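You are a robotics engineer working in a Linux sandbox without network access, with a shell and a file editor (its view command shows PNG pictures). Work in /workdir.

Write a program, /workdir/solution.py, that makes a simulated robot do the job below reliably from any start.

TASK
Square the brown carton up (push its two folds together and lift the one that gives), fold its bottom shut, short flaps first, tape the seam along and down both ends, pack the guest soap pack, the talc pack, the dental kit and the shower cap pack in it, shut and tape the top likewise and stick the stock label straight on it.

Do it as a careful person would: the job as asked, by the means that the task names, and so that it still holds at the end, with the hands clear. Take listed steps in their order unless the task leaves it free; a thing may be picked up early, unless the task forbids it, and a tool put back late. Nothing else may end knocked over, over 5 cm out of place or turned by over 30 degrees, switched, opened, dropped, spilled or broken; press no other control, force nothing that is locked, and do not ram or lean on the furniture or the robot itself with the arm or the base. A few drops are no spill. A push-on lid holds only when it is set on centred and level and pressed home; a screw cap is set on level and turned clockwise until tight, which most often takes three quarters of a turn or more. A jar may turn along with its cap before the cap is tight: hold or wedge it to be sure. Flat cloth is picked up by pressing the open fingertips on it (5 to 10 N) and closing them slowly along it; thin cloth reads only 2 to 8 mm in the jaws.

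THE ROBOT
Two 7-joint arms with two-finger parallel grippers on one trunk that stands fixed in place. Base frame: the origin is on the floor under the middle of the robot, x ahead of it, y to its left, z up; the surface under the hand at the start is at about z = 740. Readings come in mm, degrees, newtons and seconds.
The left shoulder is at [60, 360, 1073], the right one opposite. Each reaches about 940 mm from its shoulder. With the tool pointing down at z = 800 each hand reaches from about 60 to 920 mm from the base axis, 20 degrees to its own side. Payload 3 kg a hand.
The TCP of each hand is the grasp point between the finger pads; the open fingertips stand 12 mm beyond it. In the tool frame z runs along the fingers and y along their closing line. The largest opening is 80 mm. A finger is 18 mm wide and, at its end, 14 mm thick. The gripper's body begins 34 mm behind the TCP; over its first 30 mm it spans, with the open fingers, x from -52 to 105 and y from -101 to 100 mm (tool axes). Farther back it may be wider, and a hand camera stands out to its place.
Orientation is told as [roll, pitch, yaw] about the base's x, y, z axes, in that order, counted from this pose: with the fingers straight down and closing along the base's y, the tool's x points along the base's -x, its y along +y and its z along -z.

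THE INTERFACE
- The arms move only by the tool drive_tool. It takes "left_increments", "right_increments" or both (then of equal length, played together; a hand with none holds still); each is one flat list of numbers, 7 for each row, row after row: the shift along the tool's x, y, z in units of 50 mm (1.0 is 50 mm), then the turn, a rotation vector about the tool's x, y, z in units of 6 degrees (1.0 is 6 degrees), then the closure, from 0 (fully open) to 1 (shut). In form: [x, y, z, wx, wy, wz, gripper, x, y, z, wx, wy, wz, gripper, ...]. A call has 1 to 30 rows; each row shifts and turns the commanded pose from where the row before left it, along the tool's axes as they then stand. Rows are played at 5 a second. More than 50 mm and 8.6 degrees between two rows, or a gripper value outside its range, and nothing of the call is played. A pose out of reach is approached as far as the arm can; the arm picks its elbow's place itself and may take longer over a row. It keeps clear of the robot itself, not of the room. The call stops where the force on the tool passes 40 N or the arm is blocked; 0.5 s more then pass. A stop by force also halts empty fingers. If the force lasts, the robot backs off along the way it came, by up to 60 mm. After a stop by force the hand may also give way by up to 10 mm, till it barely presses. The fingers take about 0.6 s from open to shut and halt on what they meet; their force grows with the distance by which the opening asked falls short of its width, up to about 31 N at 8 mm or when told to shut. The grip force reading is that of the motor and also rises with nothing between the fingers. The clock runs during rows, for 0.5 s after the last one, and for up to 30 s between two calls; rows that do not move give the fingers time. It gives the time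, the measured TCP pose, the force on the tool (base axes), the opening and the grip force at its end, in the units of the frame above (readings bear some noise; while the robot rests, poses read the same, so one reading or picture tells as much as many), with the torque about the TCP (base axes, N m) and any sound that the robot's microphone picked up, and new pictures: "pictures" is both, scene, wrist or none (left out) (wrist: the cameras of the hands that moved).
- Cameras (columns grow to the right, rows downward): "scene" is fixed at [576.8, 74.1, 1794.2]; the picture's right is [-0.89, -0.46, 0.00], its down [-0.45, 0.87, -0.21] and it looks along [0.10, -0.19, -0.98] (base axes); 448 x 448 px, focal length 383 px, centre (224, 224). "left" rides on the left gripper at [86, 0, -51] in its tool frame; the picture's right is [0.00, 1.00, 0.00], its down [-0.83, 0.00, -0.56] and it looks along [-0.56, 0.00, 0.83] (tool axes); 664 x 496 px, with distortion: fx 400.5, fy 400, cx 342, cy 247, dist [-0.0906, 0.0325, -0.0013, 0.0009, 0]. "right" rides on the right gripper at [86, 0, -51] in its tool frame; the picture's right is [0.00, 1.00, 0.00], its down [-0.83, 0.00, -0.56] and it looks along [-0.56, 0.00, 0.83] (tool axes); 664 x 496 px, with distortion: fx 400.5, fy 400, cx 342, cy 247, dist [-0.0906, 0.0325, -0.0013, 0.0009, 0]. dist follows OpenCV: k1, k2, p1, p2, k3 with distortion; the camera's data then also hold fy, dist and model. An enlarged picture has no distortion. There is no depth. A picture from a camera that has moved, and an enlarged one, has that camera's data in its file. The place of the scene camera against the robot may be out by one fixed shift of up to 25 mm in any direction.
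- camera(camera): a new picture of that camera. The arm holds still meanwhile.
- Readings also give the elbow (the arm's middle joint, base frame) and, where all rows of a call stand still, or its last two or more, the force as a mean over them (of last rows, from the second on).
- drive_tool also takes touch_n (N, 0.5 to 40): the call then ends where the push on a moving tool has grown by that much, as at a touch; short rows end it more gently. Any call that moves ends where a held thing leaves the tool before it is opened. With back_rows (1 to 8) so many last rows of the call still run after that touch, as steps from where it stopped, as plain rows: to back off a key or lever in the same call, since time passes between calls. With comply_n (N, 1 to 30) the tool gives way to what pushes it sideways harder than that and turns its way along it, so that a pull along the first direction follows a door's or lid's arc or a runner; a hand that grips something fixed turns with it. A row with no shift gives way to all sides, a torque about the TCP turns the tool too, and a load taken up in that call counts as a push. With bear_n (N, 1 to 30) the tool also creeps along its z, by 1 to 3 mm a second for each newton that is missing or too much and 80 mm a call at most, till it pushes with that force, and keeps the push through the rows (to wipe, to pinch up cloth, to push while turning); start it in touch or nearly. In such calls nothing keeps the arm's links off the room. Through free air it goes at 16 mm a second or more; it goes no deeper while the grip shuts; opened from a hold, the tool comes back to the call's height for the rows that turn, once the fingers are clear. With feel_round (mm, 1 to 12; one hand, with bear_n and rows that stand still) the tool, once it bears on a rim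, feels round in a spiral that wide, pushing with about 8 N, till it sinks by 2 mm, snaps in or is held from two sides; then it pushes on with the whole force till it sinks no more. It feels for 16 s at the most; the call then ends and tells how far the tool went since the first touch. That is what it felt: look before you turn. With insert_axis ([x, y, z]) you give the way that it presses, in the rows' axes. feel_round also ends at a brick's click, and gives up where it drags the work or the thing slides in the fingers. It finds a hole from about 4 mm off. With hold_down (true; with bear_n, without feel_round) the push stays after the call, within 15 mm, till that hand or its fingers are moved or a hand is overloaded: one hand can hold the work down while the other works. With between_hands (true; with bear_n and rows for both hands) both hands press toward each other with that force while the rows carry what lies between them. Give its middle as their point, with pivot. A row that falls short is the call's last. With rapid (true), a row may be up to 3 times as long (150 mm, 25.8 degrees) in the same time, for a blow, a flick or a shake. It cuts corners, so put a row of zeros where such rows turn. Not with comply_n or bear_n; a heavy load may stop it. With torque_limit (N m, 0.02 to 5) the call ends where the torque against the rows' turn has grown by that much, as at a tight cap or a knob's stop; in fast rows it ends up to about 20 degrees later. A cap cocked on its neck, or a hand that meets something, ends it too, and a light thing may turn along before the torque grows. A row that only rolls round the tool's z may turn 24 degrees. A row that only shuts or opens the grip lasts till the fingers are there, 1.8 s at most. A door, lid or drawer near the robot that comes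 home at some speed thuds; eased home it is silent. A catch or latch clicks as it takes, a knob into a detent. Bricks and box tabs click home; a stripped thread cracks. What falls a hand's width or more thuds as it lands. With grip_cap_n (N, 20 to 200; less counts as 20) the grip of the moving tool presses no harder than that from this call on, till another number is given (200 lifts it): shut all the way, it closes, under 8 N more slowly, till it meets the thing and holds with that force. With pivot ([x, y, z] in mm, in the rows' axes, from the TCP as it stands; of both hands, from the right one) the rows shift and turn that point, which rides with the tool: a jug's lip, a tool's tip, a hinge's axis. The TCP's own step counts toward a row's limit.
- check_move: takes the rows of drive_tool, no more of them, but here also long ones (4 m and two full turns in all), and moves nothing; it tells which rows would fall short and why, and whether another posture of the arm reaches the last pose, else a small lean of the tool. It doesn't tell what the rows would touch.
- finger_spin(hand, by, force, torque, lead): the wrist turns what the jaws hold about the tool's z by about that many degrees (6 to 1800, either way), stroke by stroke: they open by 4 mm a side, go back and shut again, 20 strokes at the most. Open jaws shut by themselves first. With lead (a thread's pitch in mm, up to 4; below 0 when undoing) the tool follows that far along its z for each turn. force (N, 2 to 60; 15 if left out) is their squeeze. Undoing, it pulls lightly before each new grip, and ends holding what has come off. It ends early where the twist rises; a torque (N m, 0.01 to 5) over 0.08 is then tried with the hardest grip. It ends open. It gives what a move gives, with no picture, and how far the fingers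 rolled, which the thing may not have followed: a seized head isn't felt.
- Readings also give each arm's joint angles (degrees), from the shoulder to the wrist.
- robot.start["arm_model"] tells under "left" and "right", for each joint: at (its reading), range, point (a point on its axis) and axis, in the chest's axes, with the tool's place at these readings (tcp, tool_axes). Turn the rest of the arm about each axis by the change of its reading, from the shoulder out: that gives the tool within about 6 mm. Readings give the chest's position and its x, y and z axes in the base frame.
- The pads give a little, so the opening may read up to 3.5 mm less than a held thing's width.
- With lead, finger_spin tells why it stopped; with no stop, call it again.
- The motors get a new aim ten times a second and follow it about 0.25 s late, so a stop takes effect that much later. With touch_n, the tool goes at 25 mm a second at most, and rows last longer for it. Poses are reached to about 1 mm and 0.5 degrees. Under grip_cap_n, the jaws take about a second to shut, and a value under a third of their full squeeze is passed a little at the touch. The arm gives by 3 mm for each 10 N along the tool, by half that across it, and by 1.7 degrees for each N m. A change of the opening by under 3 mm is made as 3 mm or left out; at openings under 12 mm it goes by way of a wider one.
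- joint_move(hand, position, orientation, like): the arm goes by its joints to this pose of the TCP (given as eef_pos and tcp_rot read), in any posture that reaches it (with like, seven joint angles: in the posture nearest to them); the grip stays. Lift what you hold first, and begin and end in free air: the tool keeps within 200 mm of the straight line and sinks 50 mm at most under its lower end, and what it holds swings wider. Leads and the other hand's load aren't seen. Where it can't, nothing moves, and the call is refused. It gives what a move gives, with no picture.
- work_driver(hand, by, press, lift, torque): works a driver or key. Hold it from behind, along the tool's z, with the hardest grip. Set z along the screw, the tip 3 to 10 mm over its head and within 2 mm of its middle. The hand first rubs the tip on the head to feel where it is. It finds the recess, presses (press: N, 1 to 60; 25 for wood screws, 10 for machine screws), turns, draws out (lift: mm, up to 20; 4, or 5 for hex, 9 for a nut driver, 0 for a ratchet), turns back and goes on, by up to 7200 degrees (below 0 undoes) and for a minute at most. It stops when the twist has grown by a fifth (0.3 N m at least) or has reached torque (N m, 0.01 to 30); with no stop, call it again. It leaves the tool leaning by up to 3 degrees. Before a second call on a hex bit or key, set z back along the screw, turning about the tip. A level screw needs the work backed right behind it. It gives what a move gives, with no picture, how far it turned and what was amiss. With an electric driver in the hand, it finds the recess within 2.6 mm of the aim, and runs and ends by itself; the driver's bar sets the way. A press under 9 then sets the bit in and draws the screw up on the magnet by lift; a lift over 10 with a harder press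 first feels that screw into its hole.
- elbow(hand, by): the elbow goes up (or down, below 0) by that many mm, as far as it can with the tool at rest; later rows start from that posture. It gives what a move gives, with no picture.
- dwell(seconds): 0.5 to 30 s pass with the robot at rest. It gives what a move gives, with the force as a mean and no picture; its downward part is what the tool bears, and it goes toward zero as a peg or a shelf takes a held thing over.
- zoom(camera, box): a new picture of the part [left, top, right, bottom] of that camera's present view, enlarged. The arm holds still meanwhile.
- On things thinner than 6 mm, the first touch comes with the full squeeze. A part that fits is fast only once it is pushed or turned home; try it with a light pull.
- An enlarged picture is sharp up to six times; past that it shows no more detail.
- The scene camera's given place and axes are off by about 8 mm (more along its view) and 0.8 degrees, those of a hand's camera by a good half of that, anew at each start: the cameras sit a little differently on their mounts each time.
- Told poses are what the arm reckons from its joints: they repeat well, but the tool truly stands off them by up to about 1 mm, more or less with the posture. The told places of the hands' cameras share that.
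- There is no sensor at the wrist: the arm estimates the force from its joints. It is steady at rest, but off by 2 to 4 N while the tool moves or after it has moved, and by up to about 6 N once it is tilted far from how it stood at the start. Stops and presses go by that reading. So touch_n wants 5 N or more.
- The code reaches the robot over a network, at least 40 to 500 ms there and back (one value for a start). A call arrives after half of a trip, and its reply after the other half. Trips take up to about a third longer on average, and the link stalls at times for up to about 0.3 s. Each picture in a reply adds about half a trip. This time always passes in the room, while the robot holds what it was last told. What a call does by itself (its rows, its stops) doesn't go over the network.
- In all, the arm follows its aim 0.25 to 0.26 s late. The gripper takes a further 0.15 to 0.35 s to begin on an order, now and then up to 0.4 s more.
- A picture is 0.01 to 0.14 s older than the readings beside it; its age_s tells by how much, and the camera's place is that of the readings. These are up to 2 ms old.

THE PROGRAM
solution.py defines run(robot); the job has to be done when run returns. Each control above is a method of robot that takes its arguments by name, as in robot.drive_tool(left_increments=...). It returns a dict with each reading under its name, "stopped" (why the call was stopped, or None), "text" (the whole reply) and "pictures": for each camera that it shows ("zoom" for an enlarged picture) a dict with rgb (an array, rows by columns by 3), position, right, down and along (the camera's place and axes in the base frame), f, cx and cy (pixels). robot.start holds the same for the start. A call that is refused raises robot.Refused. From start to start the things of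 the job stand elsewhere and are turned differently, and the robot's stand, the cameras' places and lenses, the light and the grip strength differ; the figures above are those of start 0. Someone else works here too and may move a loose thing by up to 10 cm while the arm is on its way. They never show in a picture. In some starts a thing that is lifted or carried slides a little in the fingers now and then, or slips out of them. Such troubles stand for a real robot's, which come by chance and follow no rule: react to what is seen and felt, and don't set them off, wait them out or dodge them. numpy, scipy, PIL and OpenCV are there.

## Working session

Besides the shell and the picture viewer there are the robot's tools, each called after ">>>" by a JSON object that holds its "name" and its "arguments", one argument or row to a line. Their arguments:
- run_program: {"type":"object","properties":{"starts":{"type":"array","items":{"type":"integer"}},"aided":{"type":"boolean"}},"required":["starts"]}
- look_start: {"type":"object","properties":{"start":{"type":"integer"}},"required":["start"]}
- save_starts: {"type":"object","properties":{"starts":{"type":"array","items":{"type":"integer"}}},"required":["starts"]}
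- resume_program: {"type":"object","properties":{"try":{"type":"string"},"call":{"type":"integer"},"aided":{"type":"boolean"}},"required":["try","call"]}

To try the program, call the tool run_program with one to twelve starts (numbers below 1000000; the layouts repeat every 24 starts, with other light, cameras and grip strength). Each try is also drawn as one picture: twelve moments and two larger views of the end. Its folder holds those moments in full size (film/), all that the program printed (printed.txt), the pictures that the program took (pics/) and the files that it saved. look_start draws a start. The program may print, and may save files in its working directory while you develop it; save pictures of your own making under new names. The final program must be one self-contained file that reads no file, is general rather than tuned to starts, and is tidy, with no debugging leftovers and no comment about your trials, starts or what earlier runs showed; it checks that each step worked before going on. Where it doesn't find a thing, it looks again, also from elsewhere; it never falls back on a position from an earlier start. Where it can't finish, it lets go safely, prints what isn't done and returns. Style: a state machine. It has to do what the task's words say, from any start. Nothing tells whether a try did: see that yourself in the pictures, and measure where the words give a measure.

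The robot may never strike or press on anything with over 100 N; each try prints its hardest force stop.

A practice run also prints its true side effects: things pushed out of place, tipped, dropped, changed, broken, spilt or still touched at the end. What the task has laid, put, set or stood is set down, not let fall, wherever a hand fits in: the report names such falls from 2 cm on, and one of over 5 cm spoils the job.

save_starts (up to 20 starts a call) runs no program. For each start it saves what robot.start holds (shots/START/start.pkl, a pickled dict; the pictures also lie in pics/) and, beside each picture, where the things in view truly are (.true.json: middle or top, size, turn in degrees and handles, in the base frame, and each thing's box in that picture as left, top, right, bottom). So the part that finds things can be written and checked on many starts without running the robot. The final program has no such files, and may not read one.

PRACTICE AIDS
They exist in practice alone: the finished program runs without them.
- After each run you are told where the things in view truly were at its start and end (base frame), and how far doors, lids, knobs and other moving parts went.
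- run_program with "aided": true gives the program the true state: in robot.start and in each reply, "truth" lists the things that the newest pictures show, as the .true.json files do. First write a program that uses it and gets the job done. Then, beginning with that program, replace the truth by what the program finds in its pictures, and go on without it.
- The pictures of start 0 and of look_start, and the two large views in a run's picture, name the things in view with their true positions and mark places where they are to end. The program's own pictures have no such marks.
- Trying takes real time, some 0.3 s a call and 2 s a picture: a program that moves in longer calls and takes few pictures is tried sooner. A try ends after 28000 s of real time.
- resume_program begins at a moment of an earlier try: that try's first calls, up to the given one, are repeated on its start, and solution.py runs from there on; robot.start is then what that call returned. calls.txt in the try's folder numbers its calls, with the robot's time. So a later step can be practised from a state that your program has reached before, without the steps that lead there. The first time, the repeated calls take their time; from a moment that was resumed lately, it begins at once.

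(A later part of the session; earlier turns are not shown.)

>>> {"name": "run_program", "arguments": {
  "starts": [0,2,4,8,10,13,16,18,20,21],
  "aided": true
}}

```text
start 0: the program ran to its end; ended at 25 s after 12 calls; force stops 0; side effects: none; picture: runs/074_start0/film.png
truly, at the start (base frame, mm): brown carton middle [736.0, -215.0, 742.0], turned -87.0 degrees; guest soap pack middle [600.0, 36.0, 756.0], turned -112.0 degrees; brown carton inside top [692.0, -217.0, 818.0], turned -87.0 degrees; talc pack middle [702.0, 232.0, 757.0], turned 49.0 degrees; dental kit middle [717.0, -20.0, 754.0], turned -122.0 degrees; shower cap pack middle [586.0, 151.0, 754.0], turned 29.0 degrees; stock label middle [843.0, 124.0, 815.0], turned -56.0 degrees; brown carton left bottom flap middle [649.0, -185.0, 748.0], turned to 0.0 degrees (shut 90.0, open 0.0); brown carton front bottom flap middle [647.0, -220.0, 742.0], turned to 0.0 degrees (shut 90.0, open 0.0); brown carton back bottom flap middle [656.0, -370.0, 751.0], turned to 0.0 degrees (shut 90.0, open 0.0); brown carton left wall middle [734.0, -180.0, 748.0], turned to 2.0 degrees (shut 90.0, open 0.0); brown carton right bottom flap middle [662.0, -404.0, 744.0], turned to -0.0 degrees (shut 90.0, open 0.0); brown carton back wall middle [745.0, -364.0, 751.0], turned to 178.0 degrees (shut 90.0, open 0.0); label feeder middle [865.0, 139.0, 777.0], turned -56.0 degrees; brown carton left top flap middle [819.0, -175.0, 748.0], turned to 0.0 degrees (shut 90.0, open 0.0); brown carton front top flap middle [825.0, -209.0, 742.0], turned to 0.0 degrees (shut 90.0, open 0.0)
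truly, at the end (base frame, mm): brown carton middle [736.0, -215.0, 742.0], turned -87.0 degrees; guest soap pack middle [668.0, 68.0, 756.0], turned -108.0 degrees; brown carton inside top [692.0, -217.0, 818.0], turned -87.0 degrees; talc pack middle [702.0, 232.0, 757.0], turned 49.0 degrees; dental kit middle [717.0, -20.0, 754.0], turned -122.0 degrees; shower cap pack middle [586.0, 151.0, 754.0], turned 29.0 degrees; stock label middle [843.0, 124.0, 815.0], turned -56.0 degrees; brown carton left bottom flap middle [649.0, -185.0, 748.0], turned to 0.0 degrees (shut 90.0, open 0.0); brown carton left wall middle [734.0, -180.0, 748.0], turned to 2.0 degrees (shut 90.0, open 0.0); brown carton front bottom flap middle [647.0, -220.0, 742.0], turned to 0.0 degrees (shut 90.0, open 0.0); label feeder middle [865.0, 139.0, 777.0], turned -56.0 degrees; brown carton left top flap middle [819.0, -175.0, 748.0], turned to 0.0 degrees (shut 90.0, open 0.0); brown carton front top flap middle [825.0, -209.0, 742.0], turned to 0.0 degrees (shut 90.0, open 0.0); blue tape gun middle [739.0, -598.0, 769.0], turned -2.0 degrees; brown carton back bottom flap middle [656.0, -370.0, 751.0], turned to 0.0 degrees (shut 90.0, open 0.0); brown carton back wall middle [745.0, -364.0, 751.0], turned to 178.0 degrees (shut 90.0, open 0.0)
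truly, parts that move: brown carton left bottom flap turns from 90 (shut) to 0 (open) degrees: 0 at the start, 0 to 0 on the way, 0 at the end; brown carton front bottom flap turns from 90 (shut) to 0 (open) degrees: 0 at the start, 0 to 0 on the way, 0 at the end; brown carton back bottom flap turns from 90 (shut) to 0 (open) degrees: 0 at the start, 0 to 0 on the way, 0 at the end; brown carton left wall turns from 90 (shut) to 0 (open) degrees: 2 at the start, 2 to 2 on the way, 2 at the end; brown carton right bottom flap turns from 90 (shut) to 0 (open) degrees: -0 at the start, -0 to -0 on the way, -0 at the end; brown carton back wall turns from 90 (shut) to 0 (open) degrees: 178 at the start, 178 to 178 on the way, 178 at the end; brown carton left top flap turns from 90 (shut) to 0 (open) degrees: 0 at the start, 0 to 0 on the way, 0 at the end; brown carton front top flap turns from 90 (shut) to 0 (open) degrees: 0 at the start, 0 to 0 on the way, 0 at the end
TROUBLE the guest soap pack is not in the fingers ['g:1418', 'clear_space:954', 'move_a_pack:949', 'park:926', 'take_pack:911']
END 11 24.7

start 2: the program ran to its end; ended at 359 s after 157 calls; force stops 0; side effects: gc gun is still touched; picture: runs/074_start2/film.png
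truly, at the start (base frame, mm): brown carton middle [545.0, -319.0, 742.0], turned -92.0 degrees; guest soap pack middle [515.0, -61.0, 756.0], turned 32.0 degrees; brown carton inside top [501.0, -318.0, 818.0], turned -92.0 degrees; talc pack middle [500.0, 142.0, 757.0], turned 104.0 degrees; dental kit middle [645.0, -127.0, 754.0], turned 42.0 degrees; shower cap pack middle [588.0, 38.0, 754.0], turned 99.0 degrees; stock label middle [776.0, -69.0, 815.0], turned -74.0 degrees; brown carton back bottom flap middle [452.0, -466.0, 751.0], turned to 0.0 degrees (shut 90.0, open 0.0); brown carton back wall middle [541.0, -469.0, 751.0], turned to 178.0 degrees (shut 90.0, open 0.0); brown carton front bottom flap middle [456.0, -316.0, 742.0], turned to 0.0 degrees (shut 90.0, open 0.0); brown carton left bottom flap middle [461.0, -281.0, 748.0], turned to 0.0 degrees (shut 90.0, open 0.0); brown carton back top flap middle [629.0, -472.0, 751.0], turned to 0.0 degrees (shut 90.0, open 0.0); brown carton left wall middle [546.0, -284.0, 748.0], turned to 2.0 degrees (shut 90.0, open 0.0); brown carton front top flap middle [634.0, -322.0, 742.0], turned to 0.0 degrees (shut 90.0, open 0.0); brown carton left top flap middle [631.0, -287.0, 748.0], turned to 0.0 degrees (shut 90.0, open 0.0); label feeder middle [801.0, -62.0, 777.0], turned -74.0 degrees
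truly, at the end (base frame, mm): brown carton middle [537.0, -193.0, 866.0], turned -170.0 degrees; brown carton inside top [551.0, -269.0, 911.0], turned -170.0 degrees; talc pack middle [500.0, 142.0, 757.0], turned 104.0 degrees; dental kit middle [633.0, 180.0, 754.0], turned 30.0 degrees; shower cap pack middle [588.0, 38.0, 754.0], turned 99.0 degrees; stock label middle [776.0, -69.0, 815.0], turned -74.0 degrees; blue tape gun middle [669.0, -722.0, 769.0], turned 44.0 degrees; brown carton front bottom flap middle [544.0, -231.0, 917.0], turned to 90.3 degrees (shut 90.0, open 0.0); brown carton left bottom flap middle [621.0, -255.0, 913.0], turned to 90.0 degrees (shut 90.0, open 0.0); brown carton right bottom flap middle [476.0, -283.0, 913.0], turned to 90.0 degrees (shut 90.0, open 0.0); brown carton left wall middle [659.0, -249.0, 866.0], turned to 88.4 degrees (shut 90.0, open 0.0); brown carton back bottom flap middle [554.0, -307.0, 917.0], turned to 90.1 degrees (shut 90.0, open 0.0); brown carton front top flap middle [537.0, -194.0, 778.0], turned to 1.2 degrees (shut 90.0, open 0.0); brown carton right wall middle [439.0, -289.0, 866.0], turned to 88.4 degrees (shut 90.0, open 0.0); brown carton left top flap middle [659.0, -249.0, 782.0], turned to 0.0 degrees (shut 90.0, open 0.0); label feeder middle [801.0, -62.0, 777.0], turned -74.0 degrees
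truly, parts that move: brown carton back bottom flap turns from 90 (shut) to 0 (open) degrees: 0 at the start, 0 to 90.3 on the way, 90.1 at the end; brown carton back wall turns from 90 (shut) to 0 (open) degrees: 178 at the start, 47.1 to 178 on the way, 91.6 at the end; brown carton front bottom flap turns from 90 (shut) to 0 (open) degrees: 0 at the start, 0 to 90.3 on the way, 90.3 at the end; brown carton left bottom flap turns from 90 (shut) to 0 (open) degrees: 0 at the start, 0 to 144.4 on the way, 90 at the end; brown carton back top flap turns from 90 (shut) to 0 (open) degrees: 0 at the start, 0 to 0.9 on the way, 0.4 at the end; brown carton left wall turns from 90 (shut) to 0 (open) degrees: 2 at the start, 2 to 132.9 on the way, 88.4 at the end; brown carton front top flap turns from 90 (shut) to 0 (open) degrees: 0 at the start, 0 to 1.2 on the way, 1.2 at the end; brown carton left top flap turns from 90 (shut) to 0 (open) degrees: 0 at the start, 0 to 0 on the way, 0 at the end
TROUBLE stopped in row 23 (right hand): the held thing left the tool; the commanded pose is now the measured one ['g:1418', 'put_gun_back:1253', 'travel:507', '_sgo:1361', '_vgo:1351', 'go:502']
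END 156 358.7

start 4: the program ran to its end; ended at 396 s after 151 calls; force stops 0; side effects: gc carton front bottom is still touched; gc gun is still touched; picture: runs/074_start4/film.png
truly, at the start (base frame, mm): brown carton middle [510.0, -219.0, 742.0], turned -82.0 degrees; guest soap pack middle [460.0, -29.0, 756.0], turned 89.0 degrees; brown carton inside top [466.0, -226.0, 818.0], turned -82.0 degrees; talc pack middle [662.0, 80.0, 757.0], turned 75.0 degrees; dental kit middle [489.0, 94.0, 754.0], turned -167.0 degrees; shower cap pack middle [530.0, 218.0, 754.0], turned -41.0 degrees; stock label middle [719.0, -51.0, 815.0], turned -127.0 degrees; brown carton back wall middle [531.0, -368.0, 751.0], turned to 178.0 degrees (shut 90.0, open 0.0); brown carton back bottom flap middle [443.0, -380.0, 751.0], turned to 0.0 degrees (shut 90.0, open 0.0); brown carton front bottom flap middle [422.0, -232.0, 742.0], turned to 0.0 degrees (shut 90.0, open 0.0); brown carton back top flap middle [619.0, -355.0, 751.0], turned to 0.0 degrees (shut 90.0, open 0.0); brown carton left wall middle [505.0, -185.0, 748.0], turned to 2.0 degrees (shut 90.0, open 0.0); brown carton left bottom flap middle [421.0, -197.0, 748.0], turned to 0.0 degrees (shut 90.0, open 0.0); brown carton front top flap middle [598.0, -207.0, 742.0], turned to 0.0 degrees (shut 90.0, open 0.0); brown carton left top flap middle [589.0, -173.0, 748.0], turned to 0.0 degrees (shut 90.0, open 0.0); blue tape gun middle [590.0, -583.0, 769.0], turned 3.0 degrees
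truly, at the end (base frame, mm): brown carton middle [507.0, -148.0, 866.0], turned -166.0 degrees; guest soap pack middle [670.0, 199.0, 756.0], turned -180.0 degrees; brown carton inside top [526.0, -222.0, 911.0], turned -166.0 degrees; talc pack middle [662.0, 80.0, 757.0], turned 75.0 degrees; dental kit middle [628.0, 300.0, 754.0], turned 180.0 degrees; stock label middle [719.0, -51.0, 815.0], turned -127.0 degrees; brown carton front bottom flap middle [516.0, -185.0, 917.0], turned to 90.3 degrees (shut 90.0, open 0.0); blue tape gun middle [324.0, -273.0, 1010.0], turned 19.0 degrees; brown carton left bottom flap middle [597.0, -204.0, 913.0], turned to 90.0 degrees (shut 90.0, open 0.0); brown carton back bottom flap middle [535.0, -260.0, 917.0], turned to 90.1 degrees (shut 90.0, open 0.0); brown carton right bottom flap middle [454.0, -240.0, 913.0], turned to 90.0 degrees (shut 90.0, open 0.0); brown carton left wall middle [634.0, -195.0, 866.0], turned to 89.7 degrees (shut 90.0, open 0.0); brown carton front top flap middle [507.0, -148.0, 778.0], turned to 1.0 degrees (shut 90.0, open 0.0); brown carton right wall middle [417.0, -250.0, 866.0], turned to 89.7 degrees (shut 90.0, open 0.0); brown carton left top flap middle [634.0, -195.0, 781.0], turned to 0.0 degrees (shut 90.0, open 0.0); brown carton right top flap middle [417.0, -249.0, 782.0], turned to -0.0 degrees (shut 90.0, open 0.0)
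truly, parts that move: brown carton back wall turns from 90 (shut) to 0 (open) degrees: 178 at the start, 45 to 178 on the way, 90.3 at the end; brown carton back bottom flap turns from 90 (shut) to 0 (open) degrees: 0 at the start, 0 to 90.3 on the way, 90.1 at the end; brown carton front bottom flap turns from 90 (shut) to 0 (open) degrees: 0 at the start, 0 to 90.3 on the way, 90.3 at the end; brown carton back top flap turns from 90 (shut) to 0 (open) degrees: 0 at the start, 0 to 1.1 on the way, 0.5 at the end; brown carton left wall turns from 90 (shut) to 0 (open) degrees: 2 at the start, 2 to 135 on the way, 89.7 at the end; brown carton left bottom flap turns from 90 (shut) to 0 (open) degrees: 0 at the start, 0 to 142.9 on the way, 90 at the end; brown carton front top flap turns from 90 (shut) to 0 (open) degrees: 0 at the start, 0 to 1.3 on the way, 1 at the end; brown carton left top flap turns from 90 (shut) to 0 (open) degrees: 0 at the start, 0 to 0 on the way, 0 at the end
TROUBLE there is nothing to press on ['g:1418', 'tape:1237', 'press:517']
END 150 395.7

start 8: the program ran to its end; ended at 962 s after 405 calls; force stops 0; side effects: none; picture: runs/074_start8/film.png
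truly, at the start (base frame, mm): brown carton middle [720.0, -225.0, 742.0], turned -90.0 degrees; guest soap pack middle [591.0, 10.0, 756.0], turned 14.0 degrees; brown carton inside top [675.0, -225.0, 818.0], turned -90.0 degrees; talc pack middle [849.0, 150.0, 757.0], turned -114.0 degrees; dental kit middle [690.0, 10.0, 754.0], turned -93.0 degrees; shower cap pack middle [732.0, 177.0, 754.0], turned 44.0 degrees; stock label middle [845.0, 0.0, 815.0], turned -90.0 degrees; brown carton left bottom flap middle [635.0, -190.0, 748.0], turned to 0.0 degrees (shut 90.0, open 0.0); brown carton front bottom flap middle [631.0, -225.0, 742.0], turned to 0.0 degrees (shut 90.0, open 0.0); brown carton back bottom flap middle [631.0, -375.0, 751.0], turned to 0.0 degrees (shut 90.0, open 0.0); brown carton left wall middle [720.0, -190.0, 748.0], turned to 2.0 degrees (shut 90.0, open 0.0); brown carton back wall middle [720.0, -375.0, 751.0], turned to 178.0 degrees (shut 90.0, open 0.0); brown carton left top flap middle [805.0, -190.0, 748.0], turned to 0.0 degrees (shut 90.0, open 0.0); brown carton front top flap middle [809.0, -225.0, 742.0], turned to 0.0 degrees (shut 90.0, open 0.0); brown carton back top flap middle [809.0, -375.0, 751.0], turned to 0.0 degrees (shut 90.0, open 0.0)
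truly, at the end (base frame, mm): brown carton middle [645.0, -242.0, 792.0], turned -178.0 degrees; stock label middle [643.0, -132.0, 845.0], turned -88.0 degrees; brown carton back top flap middle [639.0, -127.0, 843.0], turned to 90.2 degrees (shut 90.0, open 0.0); brown carton front top flap middle [644.0, -204.0, 843.0], turned to 90.2 degrees (shut 90.0, open 0.0); brown carton back wall middle [638.0, -89.0, 792.0], turned to 90.9 degrees (shut 90.0, open 0.0); brown carton left top flap middle [715.0, -164.0, 839.0], turned to 89.9 degrees (shut 90.0, open 0.0); brown carton right top flap middle [568.0, -167.0, 839.0], turned to 89.9 degrees (shut 90.0, open 0.0); brown carton left wall middle [754.0, -162.0, 792.0], turned to 89.1 degrees (shut 90.0, open 0.0); brown carton right wall middle [530.0, -169.0, 792.0], turned to 89.1 degrees (shut 90.0, open 0.0); brown carton back bottom flap middle [639.0, -127.0, 742.0], turned to 90.0 degrees (shut 90.0, open 0.0); brown carton front bottom flap middle [644.0, -204.0, 742.0], turned to 90.0 degrees (shut 90.0, open 0.0); label feeder middle [871.0, 0.0, 777.0], turned -90.0 degrees; blue tape gun middle [737.0, -638.0, 769.0], turned 9.0 degrees
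truly, parts that move: brown carton left bottom flap turns from 90 (shut) to 0 (open) degrees: 0 at the start, 0 to 144 on the way, 89.7 at the end; brown carton front bottom flap turns from 90 (shut) to 0 (open) degrees: 0 at the start, -0.1 to 90.3 on the way, 90 at the end; brown carton back bottom flap turns from 90 (shut) to 0 (open) degrees: 0 at the start, 0 to 90.3 on the way, 90 at the end; brown carton left wall turns from 90 (shut) to 0 (open) degrees: 2 at the start, 2 to 135 on the way, 89.1 at the end; brown carton back wall turns from 90 (shut) to 0 (open) degrees: 178 at the start, 45 to 178 on the way, 90.9 at the end; brown carton left top flap turns from 90 (shut) to 0 (open) degrees: 0 at the start, -75 to 138.7 on the way, 89.9 at the end; brown carton front top flap turns from 90 (shut) to 0 (open) degrees: 0 at the start, -73.6 to 90.3 on the way, 90.2 at the end; brown carton back top flap turns from 90 (shut) to 0 (open) degrees: 0 at the start, -73.9 to 90.3 on the way, 90.2 at the end
END 404 960.3

start 10: the program ran to its end; ended at 23 s after 11 calls; force stops 0; side effects: gc soap is still touched; picture: runs/074_start10/film.png
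truly, at the start (base frame, mm): brown carton middle [661.0, -234.0, 742.0], turned -55.0 degrees; guest soap pack middle [592.0, -32.0, 756.0], turned -85.0 degrees; brown carton inside top [625.0, -259.0, 818.0], turned -55.0 degrees; talc pack middle [775.0, 177.0, 757.0], turned -136.0 degrees; dental kit middle [729.0, -5.0, 754.0], turned -152.0 degrees; shower cap pack middle [671.0, 158.0, 754.0], turned 59.0 degrees; stock label middle [864.0, -8.0, 815.0], turned -92.0 degrees; brown carton left bottom flap middle [572.0, -254.0, 748.0], turned to 0.0 degrees (shut 90.0, open 0.0); brown carton front bottom flap middle [588.0, -285.0, 742.0], turned to 0.0 degrees (shut 90.0, open 0.0); brown carton left wall middle [641.0, -205.0, 748.0], turned to 2.0 degrees (shut 90.0, open 0.0); brown carton back bottom flap middle [674.0, -408.0, 751.0], turned to 0.0 degrees (shut 90.0, open 0.0); label feeder middle [890.0, -9.0, 777.0], turned -92.0 degrees; brown carton left top flap middle [711.0, -157.0, 748.0], turned to 0.0 degrees (shut 90.0, open 0.0); brown carton back wall middle [747.0, -357.0, 751.0], turned to 178.0 degrees (shut 90.0, open 0.0); brown carton front top flap middle [734.0, -183.0, 742.0], turned to 0.0 degrees (shut 90.0, open 0.0)
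truly, at the end (base frame, mm): brown carton middle [661.0, -234.0, 742.0], turned -55.0 degrees; guest soap pack middle [564.0, -89.0, 756.0], turned -92.0 degrees; brown carton inside top [625.0, -259.0, 818.0], turned -55.0 degrees; talc pack middle [775.0, 177.0, 757.0], turned -136.0 degrees; dental kit middle [729.0, -5.0, 754.0], turned -152.0 degrees; shower cap pack middle [671.0, 158.0, 754.0], turned 59.0 degrees; stock label middle [864.0, -8.0, 815.0], turned -92.0 degrees; brown carton left top flap middle [711.0, -157.0, 748.0], turned to 0.0 degrees (shut 90.0, open 0.0); brown carton left wall middle [641.0, -205.0, 748.0], turned to 2.0 degrees (shut 90.0, open 0.0); brown carton front top flap middle [734.0, -183.0, 742.0], turned to 0.0 degrees (shut 90.0, open 0.0); brown carton left bottom flap middle [572.0, -254.0, 748.0], turned to 0.0 degrees (shut 90.0, open 0.0); brown carton front bottom flap middle [588.0, -285.0, 742.0], turned to 0.0 degrees (shut 90.0, open 0.0); label feeder middle [890.0, -9.0, 777.0], turned -92.0 degrees; brown carton back top flap middle [820.0, -306.0, 751.0], turned to 0.0 degrees (shut 90.0, open 0.0); brown carton back wall middle [747.0, -357.0, 751.0], turned to 178.0 degrees (shut 90.0, open 0.0); brown carton back bottom flap middle [674.0, -408.0, 751.0], turned to 0.0 degrees (shut 90.0, open 0.0)
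truly, parts that move: brown carton left bottom flap turns from 90 (shut) to 0 (open) degrees: 0 at the start, 0 to 0 on the way, 0 at the end; brown carton front bottom flap turns from 90 (shut) to 0 (open) degrees: 0 at the start, 0 to 0 on the way, 0 at the end; brown carton left wall turns from 90 (shut) to 0 (open) degrees: 2 at the start, 2 to 2 on the way, 2 at the end; brown carton back bottom flap turns from 90 (shut) to 0 (open) degrees: 0 at the start, 0 to 0 on the way, 0 at the end; brown carton left top flap turns from 90 (shut) to 0 (open) degrees: 0 at the start, 0 to 0 on the way, 0 at the end; brown carton back wall turns from 90 (shut) to 0 (open) degrees: 178 at the start, 178 to 178 on the way, 178 at the end; brown carton front top flap turns from 90 (shut) to 0 (open) degrees: 0 at the start, 0 to 0 on the way, 0 at the end; brown carton right bottom flap turns from 90 (shut) to 0 (open) degrees: -0 at the start, -0 to -0 on the way, -0 at the end
TROUBLE the fingers met something beside the guest soap pack ['g:1418', 'clear_space:954', 'move_a_pack:949', 'park:926', 'take_pack:908']
END 10 22.9

start 13: the program ran to its end; ended at 366 s after 165 calls; force stops 0; side effects: gc carton front bottom is still touched; gc gun is still touched; picture: runs/074_start13/film.png
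truly, at the start (base frame, mm): brown carton middle [710.0, -209.0, 742.0], turned -76.0 degrees; guest soap pack middle [509.0, 207.0, 756.0], turned -33.0 degrees; brown carton inside top [667.0, -220.0, 818.0], turned -76.0 degrees; talc pack middle [645.0, 209.0, 757.0], turned -112.0 degrees; dental kit middle [650.0, 11.0, 754.0], turned -108.0 degrees; shower cap pack middle [761.0, 169.0, 754.0], turned -52.0 degrees; stock label middle [768.0, 42.0, 815.0], turned -95.0 degrees; brown carton left bottom flap middle [620.0, -196.0, 748.0], turned to 0.0 degrees (shut 90.0, open 0.0); brown carton front bottom flap middle [624.0, -231.0, 742.0], turned to 0.0 degrees (shut 90.0, open 0.0); brown carton left wall middle [702.0, -175.0, 748.0], turned to 2.0 degrees (shut 90.0, open 0.0); brown carton back bottom flap middle [660.0, -376.0, 751.0], turned to 0.0 degrees (shut 90.0, open 0.0); brown carton back wall middle [746.0, -355.0, 751.0], turned to 178.0 degrees (shut 90.0, open 0.0); brown carton left top flap middle [784.0, -155.0, 748.0], turned to 0.0 degrees (shut 90.0, open 0.0); brown carton front top flap middle [797.0, -188.0, 742.0], turned to 0.0 degrees (shut 90.0, open 0.0); brown carton back top flap middle [833.0, -334.0, 751.0], turned to 0.0 degrees (shut 90.0, open 0.0); label feeder middle [794.0, 40.0, 777.0], turned -95.0 degrees
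truly, at the end (base frame, mm): brown carton middle [601.0, -85.0, 866.0], turned -173.0 degrees; guest soap pack middle [509.0, 207.0, 756.0], turned -33.0 degrees; brown carton inside top [609.0, -161.0, 911.0], turned -173.0 degrees; talc pack middle [645.0, 209.0, 757.0], turned -112.0 degrees; dental kit middle [574.0, 99.0, 754.0], turned 179.0 degrees; shower cap pack middle [755.0, 199.0, 754.0], turned -120.0 degrees; stock label middle [768.0, 42.0, 815.0], turned -95.0 degrees; brown carton front bottom flap middle [605.0, -123.0, 917.0], turned to 90.3 degrees (shut 90.0, open 0.0); blue tape gun middle [398.0, -178.0, 1018.0], turned 4.0 degrees; brown carton left bottom flap middle [680.0, -152.0, 913.0], turned to 90.0 degrees (shut 90.0, open 0.0); brown carton back bottom flap middle [609.0, -200.0, 917.0], turned to 90.2 degrees (shut 90.0, open 0.0); brown carton right bottom flap middle [534.0, -171.0, 913.0], turned to 90.0 degrees (shut 90.0, open 0.0); brown carton left wall middle [718.0, -149.0, 866.0], turned to 88.0 degrees (shut 90.0, open 0.0); brown carton back wall middle [613.0, -238.0, 866.0], turned to 92.0 degrees (shut 90.0, open 0.0); brown carton front top flap middle [601.0, -85.0, 778.0], turned to 0.5 degrees (shut 90.0, open 0.0); brown carton right wall middle [496.0, -174.0, 866.0], turned to 88.0 degrees (shut 90.0, open 0.0)
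truly, parts that move: brown carton left bottom flap turns from 90 (shut) to 0 (open) degrees: 0 at the start, 0 to 143.9 on the way, 90 at the end; brown carton front bottom flap turns from 90 (shut) to 0 (open) degrees: 0 at the start, -0.1 to 90.3 on the way, 90.3 at the end; brown carton left wall turns from 90 (shut) to 0 (open) degrees: 2 at the start, 2 to 135 on the way, 88 at the end; brown carton back bottom flap turns from 90 (shut) to 0 (open) degrees: 0 at the start, 0 to 90.3 on the way, 90.2 at the end; brown carton back wall turns from 90 (shut) to 0 (open) degrees: 178 at the start, 45 to 178 on the way, 92 at the end; brown carton left top flap turns from 90 (shut) to 0 (open) degrees: 0 at the start, 0 to 0 on the way, 0 at the end; brown carton front top flap turns from 90 (shut) to 0 (open) degrees: 0 at the start, 0 to 0.9 on the way, 0.5 at the end; brown carton back top flap turns from 90 (shut) to 0 (open) degrees: 0 at the start, 0 to 1.5 on the way, 0.6 at the end
TROUBLE there is nothing to press on ['g:1418', 'tape:1237', 'press:517']
END 164 365.9

start 16: the program ran to its end; ended at 366 s after 149 calls; force stops 0; side effects: gc carton front bottom is still touched; gc gun is still touched; picture: runs/074_start16/film.png
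truly, at the start (base frame, mm): brown carton middle [479.0, -172.0, 742.0], turned -107.0 degrees; guest soap pack middle [416.0, 75.0, 756.0], turned 44.0 degrees; brown carton inside top [437.0, -159.0, 818.0], turned -107.0 degrees; talc pack middle [543.0, 147.0, 757.0], turned -74.0 degrees; dental kit middle [680.0, -105.0, 754.0], turned -58.0 degrees; shower cap pack middle [638.0, 232.0, 754.0], turned 30.0 degrees; stock label middle [648.0, 53.0, 815.0], turned -84.0 degrees; brown carton back top flap middle [520.0, -342.0, 751.0], turned to 0.0 degrees (shut 90.0, open 0.0); brown carton back wall middle [435.0, -315.0, 751.0], turned to 178.0 degrees (shut 90.0, open 0.0); brown carton right top flap middle [506.0, -374.0, 744.0], turned to -0.0 degrees (shut 90.0, open 0.0); brown carton right wall middle [425.0, -349.0, 744.0], turned to 2.0 degrees (shut 90.0, open 0.0); brown carton front top flap middle [564.0, -198.0, 742.0], turned to 0.0 degrees (shut 90.0, open 0.0); label feeder middle [674.0, 55.0, 777.0], turned -84.0 degrees; brown carton left top flap middle [571.0, -164.0, 748.0], turned to 0.0 degrees (shut 90.0, open 0.0); brown carton back bottom flap middle [350.0, -289.0, 751.0], turned to 0.0 degrees (shut 90.0, open 0.0); brown carton left wall middle [490.0, -139.0, 748.0], turned to 2.0 degrees (shut 90.0, open 0.0)
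truly, at the end (base frame, mm): brown carton middle [483.0, -110.0, 866.0], turned -160.0 degrees; stock label middle [648.0, 53.0, 815.0], turned -84.0 degrees; brown carton front bottom flap middle [495.0, -146.0, 917.0], turned to 90.3 degrees (shut 90.0, open 0.0); blue tape gun middle [309.0, -252.0, 1015.0], turned 24.0 degrees; brown carton back bottom flap middle [518.0, -220.0, 917.0], turned to 90.2 degrees (shut 90.0, open 0.0); brown carton left wall middle [612.0, -146.0, 866.0], turned to 88.5 degrees (shut 90.0, open 0.0); brown carton front top flap middle [483.0, -111.0, 778.0], turned to 0.6 degrees (shut 90.0, open 0.0); brown carton right wall middle [401.0, -221.0, 866.0], turned to 88.5 degrees (shut 90.0, open 0.0); brown carton left top flap middle [612.0, -146.0, 782.0], turned to 0.0 degrees (shut 90.0, open 0.0); brown carton right top flap middle [401.0, -221.0, 782.0], turned to -0.0 degrees (shut 90.0, open 0.0); label feeder middle [674.0, 55.0, 777.0], turned -84.0 degrees; leaflet middle [855.0, -312.0, 873.0], turned -87.0 degrees
truly, parts that move: brown carton back top flap turns from 90 (shut) to 0 (open) degrees: 0 at the start, -0.2 to 1.4 on the way, 1.1 at the end; brown carton back wall turns from 90 (shut) to 0 (open) degrees: 178 at the start, 45 to 178 on the way, 91.5 at the end; brown carton right top flap turns from 90 (shut) to 0 (open) degrees: -0 at the start, -0 to -0 on the way, -0 at the end; brown carton right wall turns from 90 (shut) to 0 (open) degrees: 2 at the start, 2 to 135 on the way, 88.5 at the end; brown carton front top flap turns from 90 (shut) to 0 (open) degrees: 0 at the start, 0 to 0.9 on the way, 0.6 at the end; brown carton left top flap turns from 90 (shut) to 0 (open) degrees: 0 at the start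, 0 to 0 on the way, 0 at the end; brown carton back bottom flap turns from 90 (shut) to 0 (open) degrees: 0 at the start, 0 to 90.3 on the way, 90.2 at the end; brown carton left wall turns from 90 (shut) to 0 (open) degrees: 2 at the start, 2 to 135 on the way, 88.5 at the end
TROUBLE there is nothing to press on ['g:1418', 'tape:1237', 'press:517']
END 148 365.4

start 18: the program ran to its end; ended at 120 s after 59 calls; force stops 1, the hardest at 48 N; side effects: none; picture: runs/074_start18/film.png
truly, at the start (base frame, mm): brown carton middle [724.0, -234.0, 742.0], turned -102.0 degrees; guest soap pack middle [649.0, -10.0, 756.0], turned -104.0 degrees; brown carton inside top [680.0, -225.0, 818.0], turned -102.0 degrees; talc pack middle [741.0, 210.0, 757.0], turned 88.0 degrees; dental kit middle [776.0, 35.0, 754.0], turned 141.0 degrees; shower cap pack middle [620.0, 119.0, 754.0], turned -102.0 degrees; stock label middle [903.0, -31.0, 815.0], turned -93.0 degrees; brown carton back bottom flap middle [606.0, -362.0, 751.0], turned to 0.0 degrees (shut 90.0, open 0.0); brown carton front bottom flap middle [637.0, -216.0, 742.0], turned to 0.0 degrees (shut 90.0, open 0.0); brown carton back wall middle [693.0, -381.0, 751.0], turned to 178.0 degrees (shut 90.0, open 0.0); brown carton left bottom flap middle [648.0, -182.0, 748.0], turned to 0.0 degrees (shut 90.0, open 0.0); brown carton left wall middle [731.0, -199.0, 748.0], turned to 2.0 degrees (shut 90.0, open 0.0); brown carton back top flap middle [780.0, -399.0, 751.0], turned to 0.0 degrees (shut 90.0, open 0.0); brown carton front top flap middle [811.0, -252.0, 742.0], turned to 0.0 degrees (shut 90.0, open 0.0); brown carton left top flap middle [814.0, -217.0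, 748.0], turned to 0.0 degrees (shut 90.0, open 0.0)
truly, at the end (base frame, mm): brown carton middle [697.0, -120.0, 742.0], turned -91.0 degrees; guest soap pack middle [641.0, 319.0, 756.0], turned -150.0 degrees; brown carton inside top [653.0, -119.0, 819.0], turned -91.0 degrees; talc pack middle [741.0, 210.0, 757.0], turned 88.0 degrees; dental kit middle [865.0, 300.0, 754.0], turned 180.0 degrees; shower cap pack middle [643.0, 178.0, 754.0], turned -90.0 degrees; stock label middle [903.0, -31.0, 815.0], turned -93.0 degrees; brown carton left wall middle [698.0, -85.0, 748.0], turned to 2.0 degrees (shut 90.0, open 0.0); brown carton left bottom flap middle [613.0, -83.0, 748.0], turned to 0.2 degrees (shut 90.0, open 0.0); brown carton left top flap middle [783.0, -87.0, 748.0], turned to 0.2 degrees (shut 90.0, open 0.0); brown carton right wall middle [693.0, -305.0, 744.0], turned to 2.0 degrees (shut 90.0, open 0.0); brown carton front bottom flap middle [608.0, -118.0, 742.0], turned to -0.0 degrees (shut 90.0, open 0.0); brown carton front top flap middle [786.0, -122.0, 742.0], turned to -0.0 degrees (shut 90.0, open 0.0); brown carton back wall middle [694.0, -270.0, 751.0], turned to 178.0 degrees (shut 90.0, open 0.0); brown carton right bottom flap middle [608.0, -303.0, 744.0], turned to -0.0 degrees (shut 90.0, open 0.0); brown carton right top flap middle [778.0, -307.0, 744.0], turned to 0.0 degrees (shut 90.0, open 0.0)
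truly, parts that move: brown carton back bottom flap turns from 90 (shut) to 0 (open) degrees: 0 at the start, 0 to 0.1 on the way, 0.1 at the end; brown carton front bottom flap turns from 90 (shut) to 0 (open) degrees: 0 at the start, 0 to 0.1 on the way, -0 at the end; brown carton back wall turns from 90 (shut) to 0 (open) degrees: 178 at the start, 178 to 178 on the way, 178 at the end; brown carton left bottom flap turns from 90 (shut) to 0 (open) degrees: 0 at the start, 0 to 0.2 on the way, 0.2 at the end; brown carton left wall turns from 90 (shut) to 0 (open) degrees: 2 at the start, 2 to 2 on the way, 2 at the end; brown carton back top flap turns from 90 (shut) to 0 (open) degrees: 0 at the start, 0 to 0 on the way, 0 at the end; brown carton front top flap turns from 90 (shut) to 0 (open) degrees: 0 at the start, 0 to 0.1 on the way, -0 at the end; brown carton left top flap turns from 90 (shut) to 0 (open) degrees: 0 at the start, 0 to 0.2 on the way, 0.2 at the end
TROUBLE stopped in row 9 (right hand): the force on the tool passed its limit at 48 N (the readings are from after the stop); the commanded pose is now the measured one ['g:1418', 'square:1026', '_sgo:1361', '_vgo:1351', 'go:502']
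END 58 119.5

start 20: the program ran to its end; ended at 491 s after 216 calls; force stops 0; side effects: none; picture: runs/074_start20/film.png
truly, at the start (base frame, mm): brown carton middle [690.0, -149.0, 742.0], turned -117.0 degrees; guest soap pack middle [507.0, 98.0, 756.0], turned -127.0 degrees; brown carton inside top [650.0, -128.0, 818.0], turned -117.0 degrees; talc pack middle [501.0, -32.0, 757.0], turned -139.0 degrees; dental kit middle [759.0, 226.0, 754.0], turned -10.0 degrees; shower cap pack middle [574.0, 252.0, 754.0], turned 63.0 degrees; stock label middle [729.0, 99.0, 815.0], turned -108.0 degrees; brown carton back bottom flap middle [542.0, -241.0, 751.0], turned to 0.0 degrees (shut 90.0, open 0.0); brown carton back wall middle [621.0, -282.0, 751.0], turned to 178.0 degrees (shut 90.0, open 0.0); brown carton back top flap middle [700.0, -323.0, 751.0], turned to 0.0 degrees (shut 90.0, open 0.0); brown carton front bottom flap middle [611.0, -108.0, 742.0], turned to 0.0 degrees (shut 90.0, open 0.0); brown carton left bottom flap middle [630.0, -79.0, 748.0], turned to 0.0 degrees (shut 90.0, open 0.0); label feeder middle [754.0, 91.0, 777.0], turned -108.0 degrees; brown carton left wall middle [706.0, -117.0, 748.0], turned to 2.0 degrees (shut 90.0, open 0.0); brown carton front top flap middle [769.0, -189.0, 742.0], turned to 0.0 degrees (shut 90.0, open 0.0); blue tape gun middle [646.0, -539.0, 769.0], turned 8.0 degrees
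truly, at the end (base frame, mm): brown carton middle [684.0, -212.0, 792.0], turned -91.0 degrees; guest soap pack middle [675.0, 340.0, 756.0], turned 179.0 degrees; brown carton inside top [607.0, -210.0, 748.0], turned -91.0 degrees; talc pack middle [552.0, 428.0, 757.0], turned -120.0 degrees; dental kit middle [760.0, 264.0, 754.0], turned -10.0 degrees; shower cap pack middle [574.0, 252.0, 754.0], turned 63.0 degrees; stock label middle [729.0, 99.0, 815.0], turned -108.0 degrees; brown carton right top flap middle [605.0, -346.0, 870.0], turned to -37.3 degrees (shut 90.0, open 0.0); blue tape gun middle [648.0, -540.0, 769.0], turned 8.0 degrees; brown carton right wall middle [605.0, -323.0, 792.0], turned to 89.3 degrees (shut 90.0, open 0.0); label feeder middle [754.0, 91.0, 777.0], turned -108.0 degrees; brown carton front top flap middle [706.0, -212.0, 874.0], turned to -35.9 degrees (shut 90.0, open 0.0); brown carton back top flap middle [507.0, -210.0, 874.0], turned to -36.8 degrees (shut 90.0, open 0.0); brown carton right bottom flap middle [605.0, -285.0, 746.0], turned to 89.9 degrees (shut 90.0, open 0.0); brown carton back wall middle [530.0, -210.0, 792.0], turned to 90.7 degrees (shut 90.0, open 0.0); brown carton left top flap middle [609.0, -76.0, 870.0], turned to -36.9 degrees (shut 90.0, open 0.0)
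truly, parts that move: brown carton back bottom flap turns from 90 (shut) to 0 (open) degrees: 0 at the start, 0 to 90.3 on the way, 90 at the end; brown carton back wall turns from 90 (shut) to 0 (open) degrees: 178 at the start, 47.6 to 178 on the way, 90.7 at the end; brown carton back top flap turns from 90 (shut) to 0 (open) degrees: 0 at the start, -75.2 to 1 on the way, -36.8 at the end; brown carton front bottom flap turns from 90 (shut) to 0 (open) degrees: 0 at the start, 0 to 90.3 on the way, 90.2 at the end; brown carton left bottom flap turns from 90 (shut) to 0 (open) degrees: 0 at the start, 0 to 143.5 on the way, 89.9 at the end; brown carton left wall turns from 90 (shut) to 0 (open) degrees: 2 at the start, 2 to 132.4 on the way, 89.3 at the end; brown carton front top flap turns from 90 (shut) to 0 (open) degrees: 0 at the start, -73.1 to 1 on the way, -35.9 at the end; brown carton right bottom flap turns from 90 (shut) to 0 (open) degrees: -0 at the start, -0 to 142.6 on the way, 89.9 at the end
TROUBLE the talc pack is not in the fingers ['g:1418', 'pack:971', 'take_pack:911']
END 215 490.4

start 21: the program ran to its end; ended at 312 s after 137 calls; force stops 0; side effects: gc carton back bottom is still touched; gc carton front bottom is still touched; picture: runs/074_start21/film.png
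truly, at the start (base frame, mm): brown carton middle [648.0, -271.0, 742.0], turned -92.0 degrees; guest soap pack middle [769.0, -43.0, 756.0], turned -90.0 degrees; brown carton inside top [603.0, -269.0, 818.0], turned -92.0 degrees; talc pack middle [607.0, -4.0, 757.0], turned -115.0 degrees; dental kit middle [686.0, -65.0, 754.0], turned -86.0 degrees; shower cap pack middle [582.0, 106.0, 754.0], turned 54.0 degrees; stock label middle [871.0, -49.0, 815.0], turned -109.0 degrees; brown carton back bottom flap middle [553.0, -417.0, 751.0], turned to 0.0 degrees (shut 90.0, open 0.0); brown carton back wall middle [642.0, -421.0, 751.0], turned to 178.0 degrees (shut 90.0, open 0.0); brown carton front bottom flap middle [559.0, -267.0, 742.0], turned to 0.0 degrees (shut 90.0, open 0.0); brown carton left bottom flap middle [564.0, -232.0, 748.0], turned to 0.0 degrees (shut 90.0, open 0.0); brown carton back top flap middle [730.0, -424.0, 751.0], turned to 0.0 degrees (shut 90.0, open 0.0); brown carton left wall middle [649.0, -236.0, 748.0], turned to 2.0 degrees (shut 90.0, open 0.0); brown carton front top flap middle [736.0, -274.0, 742.0], turned to 0.0 degrees (shut 90.0, open 0.0); brown carton left top flap middle [734.0, -239.0, 748.0], turned to 0.0 degrees (shut 90.0, open 0.0); label feeder middle [895.0, -57.0, 777.0], turned -109.0 degrees
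truly, at the end (base frame, mm): brown carton middle [636.0, -83.0, 866.0], turned 180.0 degrees; guest soap pack middle [816.0, 259.0, 756.0], turned 0.0 degrees; brown carton inside top [636.0, -160.0, 911.0], turned 180.0 degrees; talc pack middle [695.0, 159.0, 757.0], turned -90.0 degrees; dental kit middle [834.0, 159.0, 754.0], turned 0.0 degrees; shower cap pack middle [582.0, 106.0, 754.0], turned 54.0 degrees; stock label middle [871.0, -49.0, 815.0], turned -109.0 degrees; brown carton right wall middle [522.0, -160.0, 866.0], turned to 88.3 degrees (shut 90.0, open 0.0); brown carton back bottom flap middle [632.0, -199.0, 917.0], turned to 90.3 degrees (shut 90.0, open 0.0); brown carton front bottom flap middle [636.0, -122.0, 917.0], turned to 90.3 degrees (shut 90.0, open 0.0); brown carton back wall middle [631.0, -237.0, 866.0], turned to 91.7 degrees (shut 90.0, open 0.0); blue tape gun middle [724.0, -722.0, 769.0], turned -1.0 degrees; brown carton right top flap middle [522.0, -160.0, 781.0], turned to 0.0 degrees (shut 90.0, open 0.0); brown carton left bottom flap middle [708.0, -160.0, 913.0], turned to 90.0 degrees (shut 90.0, open 0.0); brown carton back top flap middle [631.0, -236.0, 778.0], turned to 1.3 degrees (shut 90.0, open 0.0); brown carton front top flap middle [636.0, -84.0, 778.0], turned to 0.5 degrees (shut 90.0, open 0.0)
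truly, parts that move: brown carton back bottom flap turns from 90 (shut) to 0 (open) degrees: 0 at the start, 0 to 90.3 on the way, 90.3 at the end; brown carton back wall turns from 90 (shut) to 0 (open) degrees: 178 at the start, 45 to 178 on the way, 91.7 at the end; brown carton front bottom flap turns from 90 (shut) to 0 (open) degrees: 0 at the start, -0.3 to 90.3 on the way, 90.3 at the end; brown carton left bottom flap turns from 90 (shut) to 0 (open) degrees: 0 at the start, 0 to 143 on the way, 90 at the end; brown carton back top flap turns from 90 (shut) to 0 (open) degrees: 0 at the start, 0 to 1.3 on the way, 1.3 at the end; brown carton left wall turns from 90 (shut) to 0 (open) degrees: 2 at the start, 2 to 135 on the way, 88.3 at the end; brown carton front top flap turns from 90 (shut) to 0 (open) degrees: 0 at the start, 0 to 0.8 on the way, 0.5 at the end; brown carton left top flap turns from 90 (shut) to 0 (open) degrees: 0 at the start, 0 to 0 on the way, 0 at the end
TROUBLE a hand cannot reach its place ['g:1418', 'take_gun:1200', '_sgo:1361', '_vgo:1351', 'go:498']
END 136 311.6
```

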